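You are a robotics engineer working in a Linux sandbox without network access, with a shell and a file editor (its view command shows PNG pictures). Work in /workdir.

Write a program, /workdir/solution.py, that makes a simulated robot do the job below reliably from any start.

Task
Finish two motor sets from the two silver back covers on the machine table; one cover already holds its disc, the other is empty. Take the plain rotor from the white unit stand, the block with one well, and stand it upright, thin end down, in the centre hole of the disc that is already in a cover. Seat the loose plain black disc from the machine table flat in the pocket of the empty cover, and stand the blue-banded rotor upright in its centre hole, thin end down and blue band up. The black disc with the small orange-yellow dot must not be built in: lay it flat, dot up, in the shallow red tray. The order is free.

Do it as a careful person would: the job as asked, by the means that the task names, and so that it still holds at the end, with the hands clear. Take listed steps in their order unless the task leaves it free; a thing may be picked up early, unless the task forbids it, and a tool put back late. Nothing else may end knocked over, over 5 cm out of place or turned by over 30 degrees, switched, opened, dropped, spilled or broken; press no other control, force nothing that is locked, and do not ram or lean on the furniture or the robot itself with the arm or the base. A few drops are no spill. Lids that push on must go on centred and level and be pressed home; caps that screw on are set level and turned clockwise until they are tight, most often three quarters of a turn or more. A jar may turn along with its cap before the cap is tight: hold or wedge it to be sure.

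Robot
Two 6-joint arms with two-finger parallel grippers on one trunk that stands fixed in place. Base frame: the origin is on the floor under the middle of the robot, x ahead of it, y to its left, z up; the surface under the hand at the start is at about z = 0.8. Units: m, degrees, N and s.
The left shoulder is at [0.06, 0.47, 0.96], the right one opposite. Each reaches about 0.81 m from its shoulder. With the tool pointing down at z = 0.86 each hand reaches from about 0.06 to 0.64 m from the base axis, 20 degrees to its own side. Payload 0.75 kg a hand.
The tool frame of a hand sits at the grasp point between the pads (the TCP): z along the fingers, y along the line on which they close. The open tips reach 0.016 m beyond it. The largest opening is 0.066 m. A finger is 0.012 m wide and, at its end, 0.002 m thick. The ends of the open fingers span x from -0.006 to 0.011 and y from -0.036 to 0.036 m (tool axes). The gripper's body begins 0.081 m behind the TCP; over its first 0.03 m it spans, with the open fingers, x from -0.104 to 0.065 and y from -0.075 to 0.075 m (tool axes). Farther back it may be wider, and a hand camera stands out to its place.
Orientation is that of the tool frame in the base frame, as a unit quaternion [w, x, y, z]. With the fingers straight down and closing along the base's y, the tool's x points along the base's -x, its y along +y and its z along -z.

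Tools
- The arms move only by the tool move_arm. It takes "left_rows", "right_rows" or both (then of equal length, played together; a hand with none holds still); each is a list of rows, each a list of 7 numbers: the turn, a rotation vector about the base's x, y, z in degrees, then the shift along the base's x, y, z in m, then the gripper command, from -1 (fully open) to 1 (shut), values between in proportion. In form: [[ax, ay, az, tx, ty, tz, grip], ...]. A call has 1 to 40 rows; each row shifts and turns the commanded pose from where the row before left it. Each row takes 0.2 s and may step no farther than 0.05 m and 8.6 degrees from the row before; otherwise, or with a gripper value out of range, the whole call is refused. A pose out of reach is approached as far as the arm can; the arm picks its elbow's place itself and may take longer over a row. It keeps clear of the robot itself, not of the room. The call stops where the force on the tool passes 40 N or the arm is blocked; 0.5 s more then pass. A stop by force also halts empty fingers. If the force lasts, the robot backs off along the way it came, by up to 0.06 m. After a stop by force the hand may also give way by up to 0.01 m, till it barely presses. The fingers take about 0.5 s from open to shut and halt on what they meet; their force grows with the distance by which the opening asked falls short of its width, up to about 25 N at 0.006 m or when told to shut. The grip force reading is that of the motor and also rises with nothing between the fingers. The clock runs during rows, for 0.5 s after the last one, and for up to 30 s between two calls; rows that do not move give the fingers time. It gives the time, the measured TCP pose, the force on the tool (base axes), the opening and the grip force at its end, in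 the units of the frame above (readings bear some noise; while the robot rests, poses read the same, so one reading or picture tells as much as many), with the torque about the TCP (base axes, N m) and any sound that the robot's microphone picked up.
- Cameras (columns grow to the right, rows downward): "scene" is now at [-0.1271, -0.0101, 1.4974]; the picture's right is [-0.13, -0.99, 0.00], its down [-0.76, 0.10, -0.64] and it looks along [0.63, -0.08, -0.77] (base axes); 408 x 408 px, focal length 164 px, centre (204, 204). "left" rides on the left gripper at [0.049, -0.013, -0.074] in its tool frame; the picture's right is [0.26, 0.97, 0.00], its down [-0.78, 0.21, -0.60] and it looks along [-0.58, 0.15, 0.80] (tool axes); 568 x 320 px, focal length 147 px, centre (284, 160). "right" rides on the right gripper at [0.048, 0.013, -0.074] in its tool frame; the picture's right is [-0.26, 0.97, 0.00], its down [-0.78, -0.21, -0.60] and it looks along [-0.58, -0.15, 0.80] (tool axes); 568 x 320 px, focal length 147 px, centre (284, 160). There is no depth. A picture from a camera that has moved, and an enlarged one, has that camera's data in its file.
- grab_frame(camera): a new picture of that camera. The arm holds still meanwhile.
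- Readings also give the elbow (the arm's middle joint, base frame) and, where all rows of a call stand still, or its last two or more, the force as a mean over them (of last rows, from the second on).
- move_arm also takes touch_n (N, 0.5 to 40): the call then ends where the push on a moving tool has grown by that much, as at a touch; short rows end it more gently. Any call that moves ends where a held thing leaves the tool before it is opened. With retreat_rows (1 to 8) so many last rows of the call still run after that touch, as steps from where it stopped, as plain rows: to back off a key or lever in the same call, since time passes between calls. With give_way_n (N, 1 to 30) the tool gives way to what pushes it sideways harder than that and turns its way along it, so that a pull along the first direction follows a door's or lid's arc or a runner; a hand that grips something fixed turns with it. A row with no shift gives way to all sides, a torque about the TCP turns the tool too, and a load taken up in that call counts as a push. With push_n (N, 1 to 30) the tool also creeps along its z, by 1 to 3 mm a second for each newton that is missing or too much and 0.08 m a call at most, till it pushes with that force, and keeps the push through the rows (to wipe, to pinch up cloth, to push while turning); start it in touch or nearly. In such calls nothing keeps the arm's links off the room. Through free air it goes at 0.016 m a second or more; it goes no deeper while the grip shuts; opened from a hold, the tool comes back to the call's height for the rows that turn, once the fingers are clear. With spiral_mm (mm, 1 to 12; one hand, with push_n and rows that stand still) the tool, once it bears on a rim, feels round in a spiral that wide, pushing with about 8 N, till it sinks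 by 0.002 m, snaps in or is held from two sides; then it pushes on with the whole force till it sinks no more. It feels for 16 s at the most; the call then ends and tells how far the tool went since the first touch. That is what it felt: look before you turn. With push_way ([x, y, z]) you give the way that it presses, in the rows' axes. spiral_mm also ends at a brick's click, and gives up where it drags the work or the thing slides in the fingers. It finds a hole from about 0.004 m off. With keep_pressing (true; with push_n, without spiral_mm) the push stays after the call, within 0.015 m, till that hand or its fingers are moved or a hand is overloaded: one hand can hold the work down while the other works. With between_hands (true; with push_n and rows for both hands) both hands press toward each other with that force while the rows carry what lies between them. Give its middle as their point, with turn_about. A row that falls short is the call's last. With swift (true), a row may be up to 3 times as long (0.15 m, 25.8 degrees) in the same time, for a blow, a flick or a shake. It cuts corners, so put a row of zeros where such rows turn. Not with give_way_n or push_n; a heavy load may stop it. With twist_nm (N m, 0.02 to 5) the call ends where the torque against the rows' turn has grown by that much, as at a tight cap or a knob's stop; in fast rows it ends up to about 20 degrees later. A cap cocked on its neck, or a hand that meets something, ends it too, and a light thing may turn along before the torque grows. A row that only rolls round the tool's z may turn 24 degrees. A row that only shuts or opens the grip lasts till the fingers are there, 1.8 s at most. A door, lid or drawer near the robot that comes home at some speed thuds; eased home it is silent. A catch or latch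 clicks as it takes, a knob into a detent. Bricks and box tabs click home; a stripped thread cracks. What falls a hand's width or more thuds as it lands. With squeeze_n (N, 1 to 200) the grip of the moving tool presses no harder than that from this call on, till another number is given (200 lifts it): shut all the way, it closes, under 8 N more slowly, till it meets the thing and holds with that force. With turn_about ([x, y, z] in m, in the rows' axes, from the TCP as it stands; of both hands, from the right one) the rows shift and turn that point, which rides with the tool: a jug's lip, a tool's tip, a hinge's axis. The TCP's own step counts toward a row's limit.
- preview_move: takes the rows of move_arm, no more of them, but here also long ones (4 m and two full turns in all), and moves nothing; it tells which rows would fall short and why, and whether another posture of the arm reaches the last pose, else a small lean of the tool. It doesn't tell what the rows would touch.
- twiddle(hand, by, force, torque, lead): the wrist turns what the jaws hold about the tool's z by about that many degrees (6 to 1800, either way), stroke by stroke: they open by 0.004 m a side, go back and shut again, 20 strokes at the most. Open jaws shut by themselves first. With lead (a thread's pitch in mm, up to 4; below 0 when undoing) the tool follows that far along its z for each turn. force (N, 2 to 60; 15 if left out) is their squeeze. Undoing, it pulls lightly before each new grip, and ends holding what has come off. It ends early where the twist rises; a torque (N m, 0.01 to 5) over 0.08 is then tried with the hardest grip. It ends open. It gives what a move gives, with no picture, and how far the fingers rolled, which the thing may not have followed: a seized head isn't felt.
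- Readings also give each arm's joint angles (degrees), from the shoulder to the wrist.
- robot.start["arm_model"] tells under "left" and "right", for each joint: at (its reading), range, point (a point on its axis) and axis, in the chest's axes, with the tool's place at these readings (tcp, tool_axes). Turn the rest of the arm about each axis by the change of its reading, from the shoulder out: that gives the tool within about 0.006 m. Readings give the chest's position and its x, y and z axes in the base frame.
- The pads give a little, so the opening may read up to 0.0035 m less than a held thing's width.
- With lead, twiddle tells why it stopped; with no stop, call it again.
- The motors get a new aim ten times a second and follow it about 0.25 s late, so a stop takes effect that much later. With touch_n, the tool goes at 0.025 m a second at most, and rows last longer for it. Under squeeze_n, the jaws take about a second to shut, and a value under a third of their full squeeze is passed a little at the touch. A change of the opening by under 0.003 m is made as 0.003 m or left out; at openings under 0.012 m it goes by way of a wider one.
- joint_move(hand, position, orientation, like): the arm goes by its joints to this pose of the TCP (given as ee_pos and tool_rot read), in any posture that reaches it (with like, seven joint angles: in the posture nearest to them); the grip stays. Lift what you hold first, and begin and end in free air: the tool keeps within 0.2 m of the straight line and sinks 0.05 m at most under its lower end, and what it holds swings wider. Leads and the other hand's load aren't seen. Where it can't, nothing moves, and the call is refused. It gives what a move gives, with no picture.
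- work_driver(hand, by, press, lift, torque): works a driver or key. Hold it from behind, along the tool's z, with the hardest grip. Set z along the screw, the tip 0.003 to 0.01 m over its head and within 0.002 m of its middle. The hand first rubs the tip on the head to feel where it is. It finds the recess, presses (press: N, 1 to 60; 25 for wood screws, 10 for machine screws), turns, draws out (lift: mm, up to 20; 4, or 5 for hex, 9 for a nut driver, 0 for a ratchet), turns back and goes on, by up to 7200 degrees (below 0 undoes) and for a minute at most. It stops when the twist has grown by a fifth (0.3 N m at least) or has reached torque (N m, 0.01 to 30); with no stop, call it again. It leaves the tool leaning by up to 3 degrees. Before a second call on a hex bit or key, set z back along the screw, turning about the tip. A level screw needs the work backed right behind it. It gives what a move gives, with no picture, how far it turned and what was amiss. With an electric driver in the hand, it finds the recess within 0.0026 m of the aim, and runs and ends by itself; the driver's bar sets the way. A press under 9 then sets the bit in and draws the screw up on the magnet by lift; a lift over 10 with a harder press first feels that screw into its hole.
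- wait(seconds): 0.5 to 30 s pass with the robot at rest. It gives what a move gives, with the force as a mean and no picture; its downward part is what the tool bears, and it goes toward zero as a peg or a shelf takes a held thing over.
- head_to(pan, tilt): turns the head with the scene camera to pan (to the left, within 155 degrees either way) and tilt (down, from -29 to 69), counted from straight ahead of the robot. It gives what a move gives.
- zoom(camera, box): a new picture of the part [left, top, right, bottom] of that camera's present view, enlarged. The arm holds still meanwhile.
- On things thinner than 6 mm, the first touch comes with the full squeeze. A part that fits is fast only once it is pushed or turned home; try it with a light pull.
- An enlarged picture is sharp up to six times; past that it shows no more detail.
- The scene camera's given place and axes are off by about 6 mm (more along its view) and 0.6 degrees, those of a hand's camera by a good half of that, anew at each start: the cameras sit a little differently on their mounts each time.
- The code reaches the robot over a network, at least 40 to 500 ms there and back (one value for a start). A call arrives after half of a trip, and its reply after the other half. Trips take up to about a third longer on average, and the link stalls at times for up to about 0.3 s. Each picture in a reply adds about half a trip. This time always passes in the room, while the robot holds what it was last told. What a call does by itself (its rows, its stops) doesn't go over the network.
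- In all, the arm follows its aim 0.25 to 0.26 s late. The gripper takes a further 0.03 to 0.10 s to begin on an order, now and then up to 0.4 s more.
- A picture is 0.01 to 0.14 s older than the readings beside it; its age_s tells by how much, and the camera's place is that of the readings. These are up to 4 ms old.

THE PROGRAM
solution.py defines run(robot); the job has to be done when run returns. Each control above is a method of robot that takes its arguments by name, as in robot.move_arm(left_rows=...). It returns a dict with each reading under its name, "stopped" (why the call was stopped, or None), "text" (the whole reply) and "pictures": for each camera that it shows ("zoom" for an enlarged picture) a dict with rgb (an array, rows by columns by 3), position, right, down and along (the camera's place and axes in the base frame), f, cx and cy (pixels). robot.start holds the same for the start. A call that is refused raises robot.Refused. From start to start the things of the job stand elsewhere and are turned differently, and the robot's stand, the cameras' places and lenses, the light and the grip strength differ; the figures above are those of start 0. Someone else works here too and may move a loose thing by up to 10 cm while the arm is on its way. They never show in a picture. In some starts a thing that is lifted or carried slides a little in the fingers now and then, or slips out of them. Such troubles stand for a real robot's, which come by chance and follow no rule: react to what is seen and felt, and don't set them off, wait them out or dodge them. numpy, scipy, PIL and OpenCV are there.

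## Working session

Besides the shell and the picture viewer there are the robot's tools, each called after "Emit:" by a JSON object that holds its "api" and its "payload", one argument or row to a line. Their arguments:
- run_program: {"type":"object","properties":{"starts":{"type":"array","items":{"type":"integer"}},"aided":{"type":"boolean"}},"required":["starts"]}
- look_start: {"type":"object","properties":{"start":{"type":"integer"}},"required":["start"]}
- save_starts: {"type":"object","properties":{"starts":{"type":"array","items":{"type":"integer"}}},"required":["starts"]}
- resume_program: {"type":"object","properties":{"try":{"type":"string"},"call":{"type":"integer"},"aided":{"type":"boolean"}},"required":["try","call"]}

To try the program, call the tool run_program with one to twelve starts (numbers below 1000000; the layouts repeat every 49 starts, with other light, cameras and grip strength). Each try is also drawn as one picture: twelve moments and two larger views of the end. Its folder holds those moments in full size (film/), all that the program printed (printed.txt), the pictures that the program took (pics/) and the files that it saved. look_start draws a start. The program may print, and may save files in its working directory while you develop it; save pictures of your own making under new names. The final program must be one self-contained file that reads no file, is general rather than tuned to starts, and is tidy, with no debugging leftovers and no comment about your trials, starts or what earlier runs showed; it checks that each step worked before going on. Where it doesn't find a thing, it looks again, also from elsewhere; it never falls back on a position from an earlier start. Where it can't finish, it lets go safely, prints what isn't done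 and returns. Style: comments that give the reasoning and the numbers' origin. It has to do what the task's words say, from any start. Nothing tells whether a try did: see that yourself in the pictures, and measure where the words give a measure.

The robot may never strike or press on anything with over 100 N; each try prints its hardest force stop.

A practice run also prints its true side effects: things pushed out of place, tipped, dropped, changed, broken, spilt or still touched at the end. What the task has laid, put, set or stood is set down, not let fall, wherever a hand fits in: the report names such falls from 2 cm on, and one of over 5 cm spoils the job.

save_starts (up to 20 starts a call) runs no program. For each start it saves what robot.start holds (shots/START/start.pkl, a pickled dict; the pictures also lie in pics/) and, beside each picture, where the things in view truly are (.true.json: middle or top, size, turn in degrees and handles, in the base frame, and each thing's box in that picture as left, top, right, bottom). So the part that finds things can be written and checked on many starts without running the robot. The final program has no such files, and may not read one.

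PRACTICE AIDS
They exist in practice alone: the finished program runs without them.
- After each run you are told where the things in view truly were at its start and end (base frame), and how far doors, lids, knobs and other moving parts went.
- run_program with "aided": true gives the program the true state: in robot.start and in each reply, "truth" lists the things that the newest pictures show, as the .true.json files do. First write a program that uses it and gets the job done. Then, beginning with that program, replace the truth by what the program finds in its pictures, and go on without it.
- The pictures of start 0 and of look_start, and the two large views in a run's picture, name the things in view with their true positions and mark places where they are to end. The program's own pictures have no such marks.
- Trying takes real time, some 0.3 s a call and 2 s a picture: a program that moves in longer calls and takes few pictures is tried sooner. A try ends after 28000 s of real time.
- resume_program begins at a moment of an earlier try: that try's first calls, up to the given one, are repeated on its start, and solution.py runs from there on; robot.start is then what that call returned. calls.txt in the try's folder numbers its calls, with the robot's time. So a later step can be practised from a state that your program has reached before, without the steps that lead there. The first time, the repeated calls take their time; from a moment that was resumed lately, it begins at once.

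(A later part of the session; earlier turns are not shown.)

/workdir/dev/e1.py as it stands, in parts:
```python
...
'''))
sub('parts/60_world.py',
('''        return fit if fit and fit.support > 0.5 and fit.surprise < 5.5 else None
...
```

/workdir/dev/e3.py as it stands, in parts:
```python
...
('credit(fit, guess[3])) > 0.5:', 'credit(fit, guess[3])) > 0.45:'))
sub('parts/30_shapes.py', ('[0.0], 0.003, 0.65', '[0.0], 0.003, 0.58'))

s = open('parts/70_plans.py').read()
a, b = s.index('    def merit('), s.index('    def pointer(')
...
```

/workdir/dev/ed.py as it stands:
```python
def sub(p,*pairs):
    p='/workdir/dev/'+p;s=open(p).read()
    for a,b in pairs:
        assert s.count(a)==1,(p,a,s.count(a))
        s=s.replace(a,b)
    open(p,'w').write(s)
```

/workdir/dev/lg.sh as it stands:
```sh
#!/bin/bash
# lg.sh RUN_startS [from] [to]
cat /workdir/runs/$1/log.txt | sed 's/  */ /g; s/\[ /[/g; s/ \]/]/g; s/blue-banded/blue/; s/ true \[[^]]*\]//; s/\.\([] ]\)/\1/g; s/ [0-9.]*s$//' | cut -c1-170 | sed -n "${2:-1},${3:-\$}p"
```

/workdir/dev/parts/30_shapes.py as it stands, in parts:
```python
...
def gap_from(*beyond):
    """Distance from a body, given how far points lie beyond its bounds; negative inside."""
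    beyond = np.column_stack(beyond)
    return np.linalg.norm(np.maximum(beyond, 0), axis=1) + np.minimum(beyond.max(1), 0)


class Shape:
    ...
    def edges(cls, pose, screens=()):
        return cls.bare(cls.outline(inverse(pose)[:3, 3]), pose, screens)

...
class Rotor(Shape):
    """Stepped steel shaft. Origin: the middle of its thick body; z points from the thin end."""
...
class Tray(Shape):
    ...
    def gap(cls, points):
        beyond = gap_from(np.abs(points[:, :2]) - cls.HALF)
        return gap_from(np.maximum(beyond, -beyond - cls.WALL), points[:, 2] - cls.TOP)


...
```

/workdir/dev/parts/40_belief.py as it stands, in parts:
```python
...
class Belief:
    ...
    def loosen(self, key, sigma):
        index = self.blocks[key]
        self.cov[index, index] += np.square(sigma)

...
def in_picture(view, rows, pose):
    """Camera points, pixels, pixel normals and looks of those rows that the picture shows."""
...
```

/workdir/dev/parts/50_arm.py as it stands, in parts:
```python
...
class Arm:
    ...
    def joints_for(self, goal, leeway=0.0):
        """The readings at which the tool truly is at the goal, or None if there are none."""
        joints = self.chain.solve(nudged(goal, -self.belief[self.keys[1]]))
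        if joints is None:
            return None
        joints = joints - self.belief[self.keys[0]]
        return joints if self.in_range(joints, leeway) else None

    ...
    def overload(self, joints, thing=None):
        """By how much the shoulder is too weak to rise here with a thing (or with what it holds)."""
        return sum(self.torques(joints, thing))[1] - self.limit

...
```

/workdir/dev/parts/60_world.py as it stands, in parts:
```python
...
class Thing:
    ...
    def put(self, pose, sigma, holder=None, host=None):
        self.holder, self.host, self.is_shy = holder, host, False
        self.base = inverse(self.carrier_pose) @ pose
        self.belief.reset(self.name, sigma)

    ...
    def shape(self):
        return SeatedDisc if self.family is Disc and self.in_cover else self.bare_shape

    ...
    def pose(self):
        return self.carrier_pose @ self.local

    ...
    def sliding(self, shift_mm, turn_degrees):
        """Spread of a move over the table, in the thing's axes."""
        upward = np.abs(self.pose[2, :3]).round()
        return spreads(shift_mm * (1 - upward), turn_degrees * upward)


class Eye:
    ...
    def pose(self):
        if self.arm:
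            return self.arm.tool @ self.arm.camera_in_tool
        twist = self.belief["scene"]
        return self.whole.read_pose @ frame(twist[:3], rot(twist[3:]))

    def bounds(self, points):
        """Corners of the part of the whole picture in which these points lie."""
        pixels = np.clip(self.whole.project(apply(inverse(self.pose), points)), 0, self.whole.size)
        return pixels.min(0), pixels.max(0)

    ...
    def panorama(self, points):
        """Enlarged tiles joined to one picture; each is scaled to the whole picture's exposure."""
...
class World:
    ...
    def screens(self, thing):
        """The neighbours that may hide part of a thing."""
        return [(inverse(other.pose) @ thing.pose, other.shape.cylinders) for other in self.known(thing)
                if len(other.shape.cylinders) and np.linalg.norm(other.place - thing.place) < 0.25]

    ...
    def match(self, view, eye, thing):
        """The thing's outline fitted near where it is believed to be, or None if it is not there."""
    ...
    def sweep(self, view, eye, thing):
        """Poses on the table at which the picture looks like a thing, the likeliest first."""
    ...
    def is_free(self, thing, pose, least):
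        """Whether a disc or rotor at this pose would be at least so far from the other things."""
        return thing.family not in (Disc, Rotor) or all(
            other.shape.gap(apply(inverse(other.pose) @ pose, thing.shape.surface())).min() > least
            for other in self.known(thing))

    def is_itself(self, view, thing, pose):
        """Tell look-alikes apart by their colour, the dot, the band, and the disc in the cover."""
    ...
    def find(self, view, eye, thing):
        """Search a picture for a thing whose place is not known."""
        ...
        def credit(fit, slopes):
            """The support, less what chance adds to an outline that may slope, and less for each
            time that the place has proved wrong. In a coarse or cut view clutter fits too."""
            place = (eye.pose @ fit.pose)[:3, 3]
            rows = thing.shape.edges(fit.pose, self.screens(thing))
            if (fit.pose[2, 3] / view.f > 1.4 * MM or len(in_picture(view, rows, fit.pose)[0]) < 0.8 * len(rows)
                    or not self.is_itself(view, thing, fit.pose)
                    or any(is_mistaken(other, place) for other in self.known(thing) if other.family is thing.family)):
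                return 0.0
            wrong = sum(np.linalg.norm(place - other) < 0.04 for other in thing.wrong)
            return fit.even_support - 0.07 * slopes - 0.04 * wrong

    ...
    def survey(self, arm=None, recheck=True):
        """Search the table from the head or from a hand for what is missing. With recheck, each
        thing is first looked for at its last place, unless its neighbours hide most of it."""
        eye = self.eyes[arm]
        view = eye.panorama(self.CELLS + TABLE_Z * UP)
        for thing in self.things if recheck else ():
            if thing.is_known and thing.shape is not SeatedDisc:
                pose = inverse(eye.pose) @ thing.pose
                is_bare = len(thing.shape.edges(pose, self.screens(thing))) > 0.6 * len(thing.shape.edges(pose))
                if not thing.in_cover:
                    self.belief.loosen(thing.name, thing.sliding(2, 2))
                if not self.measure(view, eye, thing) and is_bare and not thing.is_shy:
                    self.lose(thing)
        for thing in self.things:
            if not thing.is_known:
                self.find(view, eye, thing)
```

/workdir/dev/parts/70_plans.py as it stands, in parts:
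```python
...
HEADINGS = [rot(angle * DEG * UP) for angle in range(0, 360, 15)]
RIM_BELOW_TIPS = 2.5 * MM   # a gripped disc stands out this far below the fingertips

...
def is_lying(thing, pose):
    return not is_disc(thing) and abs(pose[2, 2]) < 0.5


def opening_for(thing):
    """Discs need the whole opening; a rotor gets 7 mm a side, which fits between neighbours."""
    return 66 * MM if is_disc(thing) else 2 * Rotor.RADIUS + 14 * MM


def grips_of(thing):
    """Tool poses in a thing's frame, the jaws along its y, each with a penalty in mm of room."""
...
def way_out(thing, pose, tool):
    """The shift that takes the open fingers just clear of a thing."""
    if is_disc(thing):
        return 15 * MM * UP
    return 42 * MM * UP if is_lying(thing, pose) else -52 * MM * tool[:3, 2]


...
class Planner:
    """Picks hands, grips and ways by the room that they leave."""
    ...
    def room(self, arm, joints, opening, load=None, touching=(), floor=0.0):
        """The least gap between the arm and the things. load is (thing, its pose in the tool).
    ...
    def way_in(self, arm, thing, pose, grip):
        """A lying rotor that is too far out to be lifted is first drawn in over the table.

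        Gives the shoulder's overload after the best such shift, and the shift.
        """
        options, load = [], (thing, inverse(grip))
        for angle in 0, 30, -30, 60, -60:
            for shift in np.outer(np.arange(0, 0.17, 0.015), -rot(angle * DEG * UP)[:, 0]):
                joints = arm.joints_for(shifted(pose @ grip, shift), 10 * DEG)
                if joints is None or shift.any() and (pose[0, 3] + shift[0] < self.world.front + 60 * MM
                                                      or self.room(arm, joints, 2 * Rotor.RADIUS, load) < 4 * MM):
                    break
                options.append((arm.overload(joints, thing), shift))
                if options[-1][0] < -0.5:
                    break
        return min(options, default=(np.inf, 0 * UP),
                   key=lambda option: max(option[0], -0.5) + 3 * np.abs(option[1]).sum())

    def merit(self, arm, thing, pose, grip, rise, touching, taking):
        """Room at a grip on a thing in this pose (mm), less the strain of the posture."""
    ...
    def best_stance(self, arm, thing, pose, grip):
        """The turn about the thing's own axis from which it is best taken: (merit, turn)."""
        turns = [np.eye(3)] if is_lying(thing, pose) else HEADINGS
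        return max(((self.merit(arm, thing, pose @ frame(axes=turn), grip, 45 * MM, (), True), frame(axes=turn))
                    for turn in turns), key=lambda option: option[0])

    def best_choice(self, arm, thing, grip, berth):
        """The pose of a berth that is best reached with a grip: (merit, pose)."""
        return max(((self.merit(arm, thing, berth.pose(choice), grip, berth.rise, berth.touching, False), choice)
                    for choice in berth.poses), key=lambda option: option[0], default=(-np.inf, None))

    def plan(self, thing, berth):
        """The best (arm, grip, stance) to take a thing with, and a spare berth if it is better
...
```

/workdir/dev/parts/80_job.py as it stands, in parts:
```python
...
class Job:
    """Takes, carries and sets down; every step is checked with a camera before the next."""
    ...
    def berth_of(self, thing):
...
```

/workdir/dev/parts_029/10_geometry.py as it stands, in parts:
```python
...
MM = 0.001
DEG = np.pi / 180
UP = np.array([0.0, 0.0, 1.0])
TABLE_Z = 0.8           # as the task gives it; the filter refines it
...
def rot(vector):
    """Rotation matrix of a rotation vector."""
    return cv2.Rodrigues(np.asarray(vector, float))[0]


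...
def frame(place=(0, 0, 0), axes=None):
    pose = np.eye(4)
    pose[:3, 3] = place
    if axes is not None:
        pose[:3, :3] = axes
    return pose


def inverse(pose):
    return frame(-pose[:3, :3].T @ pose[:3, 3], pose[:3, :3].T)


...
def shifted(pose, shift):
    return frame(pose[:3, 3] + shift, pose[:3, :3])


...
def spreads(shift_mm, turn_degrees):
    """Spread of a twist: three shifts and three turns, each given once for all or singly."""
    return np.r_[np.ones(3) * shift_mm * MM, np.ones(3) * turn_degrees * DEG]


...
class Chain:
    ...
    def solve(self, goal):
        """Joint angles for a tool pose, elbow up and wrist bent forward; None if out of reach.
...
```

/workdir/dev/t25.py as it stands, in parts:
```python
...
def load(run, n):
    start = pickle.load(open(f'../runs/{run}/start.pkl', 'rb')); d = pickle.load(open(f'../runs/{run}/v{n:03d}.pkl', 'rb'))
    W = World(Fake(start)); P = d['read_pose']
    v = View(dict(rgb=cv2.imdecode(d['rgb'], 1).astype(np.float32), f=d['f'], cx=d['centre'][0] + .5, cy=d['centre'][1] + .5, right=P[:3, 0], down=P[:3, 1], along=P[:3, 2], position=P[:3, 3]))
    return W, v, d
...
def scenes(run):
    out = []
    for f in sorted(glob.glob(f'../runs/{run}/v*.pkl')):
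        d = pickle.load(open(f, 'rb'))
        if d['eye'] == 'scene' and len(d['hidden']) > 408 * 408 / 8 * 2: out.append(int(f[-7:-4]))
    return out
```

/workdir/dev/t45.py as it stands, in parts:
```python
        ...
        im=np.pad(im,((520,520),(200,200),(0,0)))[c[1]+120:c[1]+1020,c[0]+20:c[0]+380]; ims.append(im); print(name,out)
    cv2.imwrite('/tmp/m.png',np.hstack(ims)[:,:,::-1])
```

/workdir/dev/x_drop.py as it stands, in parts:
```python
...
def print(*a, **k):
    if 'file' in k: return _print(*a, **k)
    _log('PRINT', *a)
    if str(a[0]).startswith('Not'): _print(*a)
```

View /tmp/m1.png

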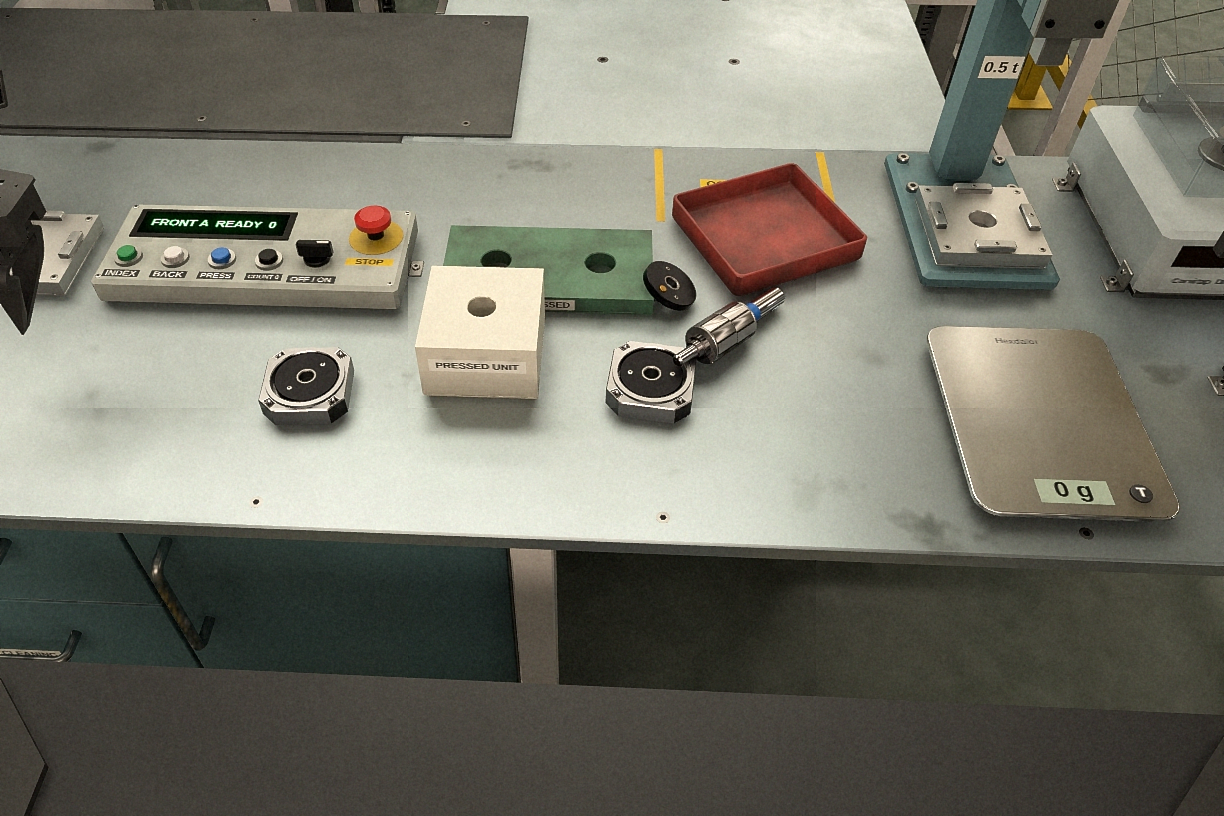

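```bash
cd /workdir/dev; cat > t47.py <<'E'
from t35 import *
run,n=sys.argv[1],int(sys.argv[2]); W,v,d=load(run,n); eye=W.eyes[None]
W.empty_cover.bare_shape=Cover; W.plain_disc.is_seated=True
for th in W.things: W.find(v,eye,th); print(th.name, th.place*1e3 if th.is_known else None, th.is_known and th.pose[:3,2])
J=Job.__new__(Job); J.world=W; J.planner=P=Planner(W); J.anchors={W.plain_rotor: W.built_in_disc, W.plain_disc: W.empty_cover,W.dotted_disc: W.tray, W.blue_rotor: W.plain_disc}
th=W.blue_rotor; b=J.berth_of(th); arm=W.arms[0]
for g,pen in grips_of(th):
    tool=th.pose@g; post=[arm.joints_for(shifted(tool,s)) for s in (0,way_out(th,th.pose,tool),.045*UP)]
    j=arm.chain.solve(tool)
    print(round(np.arccos(-g[2,2])/DEG),[p is not None for p in post],None if j is None else j/DEG,post[0] is not None and (round(P.room(arm,post[0],opening_for(th),None,(th,))*1e3,1),round(arm.overload(post[0],th),1)),P.best_stance(arm,th,th.pose,g)[0],P.best_choice(arm,th,g,b)[0])
print(P.plan(th,b))
E
python3 t47.py 030_start28 123;  ./lg.sh 030_start28 | grep "599.0 c278" | cut -c1-120
```

```text
stand [530.39 116.42 799.99] [-0.  0.  1.]
tray [ 724.93 -172.93  800.  ] [-0.  0.  1.]
filled cover [472.66 283.93 799.98] [-0.  0.  1.]
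empty cover [493.77 -42.95 799.99] [0. 0. 1.]
built-in disc [473.59 283.09 822.03] [-0.  0.  1.]
plain disc [493.03 -42.83 822.  ] [-0.  0.  1.]
dotted disc [616.56 -65.05 824.11] [ 0.01 -0.47  0.88]
blue-banded rotor [ 545.51 -110.71  826.21] [ 0.72 -0.69 -0.12]
plain rotor [528.89  30.48 827.3 ] [ 0.02 -1.   -0.05]
40 [False, False, False] None False -inf 4.240487624617028
45 [False, False, False] None False -inf 4.148118699485266
50 [False, False, False] None False -inf 3.9910294624061287
55 [False, False, False] None False -inf 3.785402966245776
60 [False, False, False] None False -inf 3.9611732740411387
65 [False, False, False] None False -inf 3.996753315871713
75 [False, False, False] None False -inf -2.604926537490366
90 [False, False, False] None False -inf -inf
110 [False, False, False] [ 40.45  66.57  23.78 -13.19  88.58  84.32] False -inf -inf
None
 599.0 c278 v123 scene stand ok f976 sup 0.99 n 95 sur 0.2 err [2.2 4.1 -0] tilt 0.3/0
 599.0 c278 v124 scene tray ok f976 sup 1.00 n 78 sur 0.4 err [5.3 5.3 -0] tilt 0.1/0
 599.0 c278 v125 scene filled cover ok f976 sup 0.71 n 51 sur 0.6 err [0.7 4.4 -0.2] tilt 0.1/0
 599.0 c278 v126 scene empty cover ok f976 sup 0.74 n 53 sur 0.6 err [4 4.4 -0.2] tilt 0.1/0
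 599.0 c278 v127 scene dotted disc ok f976 sup 0.99 n 103 sur 0.3 err [-0.3 5.2 3] tilt 28.4/28
 599.0 c278 v128 scene plain rotor ok f976 sup 0.55 n 39 sur 0.5 err [344 -645.8 803.7] tilt 91.7/90
 599.0 c278 find blue rotor BlueRotor err [1.7 4.1 2.7] tilt 96.9/98
 599.0 c278 STOCK done [0, 1, 0, 0]
 599.0 c278 PRINT no hand can bring the blue rotor to its place
 599.0 c278 fingers right True [0.5 -2.8 2.1 0.1 0 0.1]
 599.0 c278 fingers left True [-2.8 -1.4 -3.9 -0 -0.1 0.2]
```

```bash
cd /workdir/dev; for d in ../runs/02[2-9]_* ../runs/030_*; do r=$(basename $d); ./lg.sh $r | awk -v r=$r '/TAKE/{n=$4" "$5} /taken/{t=$1;m=""} / line miss| travel |relieved| edge | dip /{m=m substr($3,1,1)} /left the tool|has slid|not in the fingers/{ if($1!=last && ($0 ~ /left the tool|has slid/ || prev !~ /provoked|left the tool/)) {print r, n, "dt", $1-t, m, $9,$10,$11,$12; last=$1}} {prev=$0}'; done | column -t | cut -c1-100
```

```text
bash: column: command not found
cat: /workdir/runs/023_start6/log.txt: No such file or directory
cat: /workdir/runs/027_start22/log.txt: No such file or directory
```

```bash
cd /workdir/dev; cat > sl.sh <<'E'
#!/bin/bash
for d in "$@"; do r=$(basename $d); [ -f $d/log.txt ] && ./lg.sh $r | awk -v r=$r '/TAKE/{n=$4" "$5} /taken/{t=$1;m=""} / line miss| travel |relieved| edge | dip /{m=m substr($3,1,1)} /left the tool|has slid|not in the fingers/{ if($1!=last && ($0 ~ /left the tool|has slid/ || prev !~ /provoked|left the tool/)) {print r, n, "dt", $1-t, m, $9,$10,$11; last=$1}} {prev=$0}'; done | cut -c1-100
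E
chmod +x sl.sh; ./sl.sh ../runs/02[2-69]_* ../runs/030_*
```

```text
022_start4 blue rotor dt 97.8 lrtleeeeleeeeeeeleeeeleeeeeeeleeeeeeleeeeeeelr in row 14
022_start6 dotted disc dt 12.7 lrt in row 5
024_start10 dotted disc dt 12.2 lr in row 28
024_start10 dotted disc dt 7.4 l in row 4
025_start12 dotted disc dt 8.2 lr in row 6
025_start12 dotted disc dt 4.8  in row 12
025_start12 blue rotor dt 5  in row 14
025_start13 plain disc dt 9.2 lr in row 14
025_start13 plain disc dt 74.6 lrtleeedltttleleeee in the fingers,
026_start17 plain disc dt 2.9  in row 8
026_start17 dotted disc dt 6.6 lr in row 8
026_start17 dotted disc dt 12.6 lr in row 27
026_start18 dotted disc dt 3.1  in row 9
026_start20 plain disc dt 3.7  in row 14
026_start20 dotted disc dt 11.5 lr in row 32
026_start20 dotted disc dt 57.2 lrttleeeeeeleeeeee in the fingers,
026_start22 blue rotor dt 17.3 lrt in the fingers,
029_start2 dotted disc dt 9.7 lr in row 17
029_start3 blue rotor dt 12.3 lr in row 34
029_start3 blue rotor dt 17.1 lrrt in the fingers,
029_start4 plain rotor dt 6.9 lr in row 9
029_start4 plain rotor dt 8.8 lrrt in the fingers,
029_start4 dotted disc dt 10.6 lr in row 24
029_start4 blue rotor dt 2.9  in row 7
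030_start18 dotted disc dt 2.7  in row 7
030_start18 dotted disc dt 8.5 lr in row 17
030_start2 plain disc dt 3.5  in row 9
030_start2 plain disc dt 7.6 lr in row 8
030_start2 plain disc dt 4.1  in row 12
030_start2 blue rotor dt 2.9  in row 7
030_start28 blue rotor dt 20.3 llr in the fingers,
```

```bash
cd /workdir/dev; cat > t48.py <<'E'
from t35 import *
run=sys.argv[1]; n=scenes(run)[0]; W,v,d=load(run,n); eye=W.eyes[None]; th=W.tray
print(v.size,v.f)
for p in W.sweep(v,eye,th):
    th.put(p,spreads(.3,.2)); W.belief.loosen(th.name,th.sliding(8,6)); f=W.match(v,eye,th)
    if f: rows=th.shape.edges(f.pose); print(p[:3,3],f.support,f.even_support,f.pose[2,3]/v.f*1e3,len(in_picture(v,rows,f.pose)[0])/len(rows))
print(eye.bounds(W.CELLS+TABLE_Z*UP), eye.whole.f, eye.pose[:3,3])
cv2.imwrite('/tmp/m.png',np.clip(v.rgb,0,255).astype(np.uint8)[:,:,::-1])
E
python3 t48.py 030_start18
```

```text
[1224  408] 924.1
[ 0.72 -0.28  0.8 ] 1.0 1.0 1.2205249692781577 0.6666666666666666
[ 0.69 -0.27  0.8 ] 1.0 0.9999999999999999 1.2195471600289947 0.6666666666666666
[ 0.69 -0.32  0.8 ] 1.0 0.9999999999999999 1.1552355757741029 0.6025641025641025
[ 0.69 -0.3   0.8 ] 1.0 1.0 1.2198541704835337 0.6666666666666666
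[ 0.77 -0.3   0.8 ] 0.75 0.7997118152632681 1.2316412003821446 0.6666666666666666
[ 0.69 -0.24  0.8 ] 1.0 1.0 1.154343818787347 0.6025641025641025
(array([100.93, 183.39]), array([291.33, 250.58])) 154.0 [-0.12 -0.    1.5 ]
```

View /tmp/m.png

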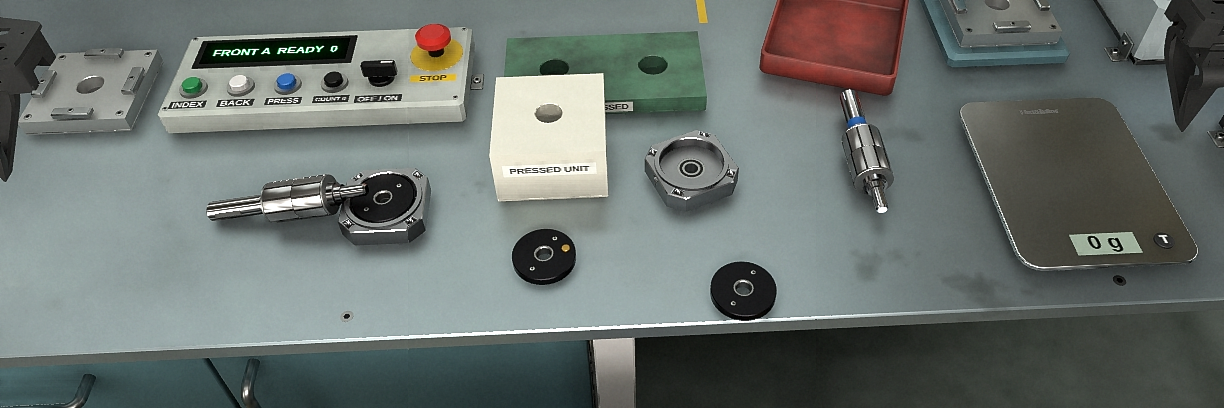

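```bash
cd /workdir/dev; cat > e2.py <<'E'
from ed import sub
sub('parts/60_world.py',
('''        view = eye.panorama(self.CELLS + TABLE_Z * UP)
''','''        view = eye.panorama(np.vstack([self.CELLS + (x, 0, TABLE_Z) for x in (-0.05, 0.2)]))    # for what stands out
'''),
('''            rows = thing.shape.edges(fit.pose, self.screens(thing))
            if (fit.pose[2, 3] / view.f > 1.4 * MM or len(in_picture(view, rows, fit.pose)[0]) < 0.8 * len(rows)
''','''            rows = thing.shape.edges(fit.pose, self.screens(thing))
            whole = max(len(rows), 0.75 * len(thing.shape.edges(fit.pose)))
            if (fit.pose[2, 3] / view.f > 1.4 * MM or len(in_picture(view, rows, fit.pose)[0]) < 0.8 * whole
'''))
sub('parts/30_shapes.py',
('''        beyond = gap_from(np.abs(points[:, :2]) - cls.HALF)
        return gap_from(np.maximum(beyond, -beyond - cls.WALL), points[:, 2] - cls.TOP)
''','''        """From the wall, taken 10 mm thicker outward so that no finger seems to fit through it."""
        beyond = gap_from(np.abs(points[:, :2]) - cls.HALF)
        return gap_from(np.maximum(beyond - 10 * MM, -beyond - cls.WALL), points[:, 2] - cls.TOP)
'''))
sub('parts/70_plans.py',
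('''RIM_BELOW_TIPS = 2.5 * MM ''','''ROLLS = [rot(angle * DEG * UP) for angle in (0, -12, 12)]   # round a lying rotor, till a fingertip meets the table
RIM_BELOW_TIPS = 2.5 * MM '''),
('''        turns = [np.eye(3)] if is_lying(thing, pose) else HEADINGS
        return max(((self.merit(arm, thing, pose @ frame(axes=turn), grip, 45 * MM, (), True), frame(axes=turn))
                    for turn in turns), key=lambda option: option[0])
''','''        turns = zip(ROLLS, (0, 4, 4)) if is_lying(thing, pose) else zip(HEADINGS, itertools.repeat(0))
        return max(((self.merit(arm, thing, pose @ frame(axes=turn), grip, 45 * MM, (), True) - penalty, frame(axes=turn))
                    for turn, penalty in turns), key=lambda option: option[0])
'''))
E
python3 e2.py; python3 t47.py 030_start28 123; cat t40.py | head -50
```

```text
stand [530.39 116.42 799.99] [-0.  0.  1.]
tray [ 724.93 -172.93  800.  ] [-0.  0.  1.]
filled cover [472.66 283.93 799.98] [-0.  0.  1.]
empty cover [493.77 -42.95 799.99] [0. 0. 1.]
built-in disc [473.59 283.09 822.03] [-0.  0.  1.]
plain disc [493.03 -42.83 822.  ] [-0.  0.  1.]
dotted disc [616.56 -65.05 824.11] [ 0.01 -0.47  0.88]
blue-banded rotor [ 545.51 -110.71  826.21] [ 0.72 -0.69 -0.12]
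plain rotor [528.89  30.48 827.3 ] [ 0.02 -1.   -0.05]
40 [False, False, False] None False -inf 4.240487624617028
45 [False, False, False] None False -inf 4.148118699485266
50 [False, False, False] None False -inf 3.9910294624061287
55 [False, False, False] None False -inf 3.785402966245776
60 [False, False, False] None False -inf 3.9611732740411387
65 [False, False, False] None False -inf 3.996753315871713
75 [False, False, False] None False -36.69654985672155 -2.604926537490366
90 [False, False, False] None False -28.975706775642248 -inf
110 [False, False, False] [ 40.45  66.57  23.78 -13.19  88.58  84.32] False -26.259464452769766 -inf
((<lib.Arm object at 0x7f5034cf3230>, array([[-0.26,  0.  ,  0.97, -0.  ],
       [ 0.  ,  1.  ,  0.  ,  0.  ],
       [-0.97,  0.  , -0.26,  0.01],
       [ 0.  ,  0.  ,  0.  ,  1.  ]]), array([[ 0.98, -0.21,  0.  ,  0.  ],
       [ 0.21,  0.98,  0.  ,  0.  ],
       [ 0.  ,  0.  ,  1.  ,  0.  ],
       [ 0.  ,  0.  ,  0.  ,  1.  ]])), None)
from t39 import *
def synth(seed):
    rng = np.random.default_rng(seed); st = pickle.load(open('../shots/0/start.pkl','rb')); J = Job(type('R', (), dict(start=st, Refused=Exception))); W = J.world
    off = np.array([rng.choice([0, .05]), rng.choice([-.05, 0, .05]), 0]); W.front = .263 + off[0]
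    def put(th, c, yaw=None): th.put(frame(off + (c[0], c[1], 0), rot((rng.uniform(0, 6.3) if yaw is None else yaw) * UP)) @ th.family.resting, np.zeros(6))
    put(W.stand, (.477, .065), 0); put(W.tray, (rng.uniform(.61, .71), rng.uniform(-.29, -.22))); put(W.filled_cover, (.415, .23), 0)
    put(W.empty_cover, (rng.uniform(.43, .48), rng.uniform(-.14, -.055))); put(W.blue_rotor, (.442, -.253), 0)
    W.built_in_disc.put(W.filled_cover.pose @ Cover.seat, np.zeros(6), host=W.filled_cover); W.plain_rotor.put(W.stand.pose @ Stand.seat, np.zeros(6))
    for th, ys in (W.plain_disc, (-.2, -.05)), (W.dotted_disc, (-.11, .17)):
        while True:
            put(th, (rng.uniform(.3, .39), rng.uniform(*ys)))
            if W.is_free(th, th.pose, .012): break
    return J, rng, off, put
if __name__ == '__main__':
  for s in range(int(sys.argv[1]), int(sys.argv[2]), 2):
    J, rng, off, put = synth(s); row = []; W = J.world
    for th in J.anchors:
        if len(sys.argv) > 3:
            if th.family is not Rotor: finish(J, th); continue
            while True:
                put(th, (rng.uniform(.3, .52), rng.uniform(-.33, .05) if th is W.blue_rotor else rng.uniform(-.1, .4)))
                if W.is_free(th, th.pose, .0): break
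            row.append('%s yaw %.0f' % (th.place[:2], bearing(th.pose[:3, 2]) / DEG))
        row.append(describe(J, th)); finish(J, th)
    print(s, off[:2], ' | '.join(row), flush=True)
```

```bash
cd /workdir/dev; cat > e3.py <<'E'
from ed import sub
sub('parts/60_world.py',
('''            place = (eye.pose @ fit.pose)[:3, 3]
            rows''','''            pose = eye.pose @ fit.pose
            place = pose[:3, 3]
            rows'''),
('''                    or not self.is_itself(view, thing, fit.pose)
''','''                    or not self.is_itself(view, thing, fit.pose)
                    or is_lying(thing, pose) and not self.is_free(thing, pose, -12 * MM)
'''))
sub('parts/70_plans.py',
('''        options, load = [], (thing, inverse(grip))
        for angle in 0, 30, -30, 60, -60:
            for shift in np.outer(np.arange(0, 0.17, 0.015), -rot(angle * DEG * UP)[:, 0]):
                joints = arm.joints_for(shifted(pose @ grip, shift), 10 * DEG)
                if joints is None or shift.any() and (pose[0, 3] + shift[0] < self.world.front + 60 * MM
                                                      or self.room(arm, joints, 2 * Rotor.RADIUS, load) < 4 * MM):
                    break
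''','''        options, load = [], (thing, inverse(grip))
        for angle in 0, 30, -30, 60, -60:
            for shift in np.outer(np.arange(0, 0.17, 0.015), -rot(angle * DEG * UP)[:, 0]):
                joints = arm.joints_for(shifted(pose @ grip, shift), 10 * DEG)
                if joints is None:
                    break
                room = self.room(arm, joints, 2 * Rotor.RADIUS, load)
                if not shift.any():
                    least = min(4 * MM, room - 2 * MM)      # it may lie against something already
                elif room < least or pose[0, 3] + shift[0] < self.world.front + 60 * MM:
                    break
'''))
E
python3 e3.py; python3 t47.py 030_start28 123 | tail -20 | head -12; ./build.sh
```

```text
plain disc [493.03 -42.83 822.  ] [-0.  0.  1.]
dotted disc [616.56 -65.05 824.11] [ 0.01 -0.47  0.88]
blue-banded rotor [ 545.51 -110.71  826.21] [ 0.72 -0.69 -0.12]
plain rotor None False
40 [False, False, False] None False -inf 6.645756560641566
45 [False, False, False] None False -inf 6.556826516572041
50 [False, False, False] None False -inf 6.40403279475861
55 [False, False, False] None False -inf 6.203434000381179
60 [False, False, False] None False -inf 6.125371454134873
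65 [False, False, False] None False -inf 6.167188293349401
75 [False, False, False] None False 3.511394831434238 -2.6143528059088927
90 [False, False, False] None False 7.077131136024434 -inf
```

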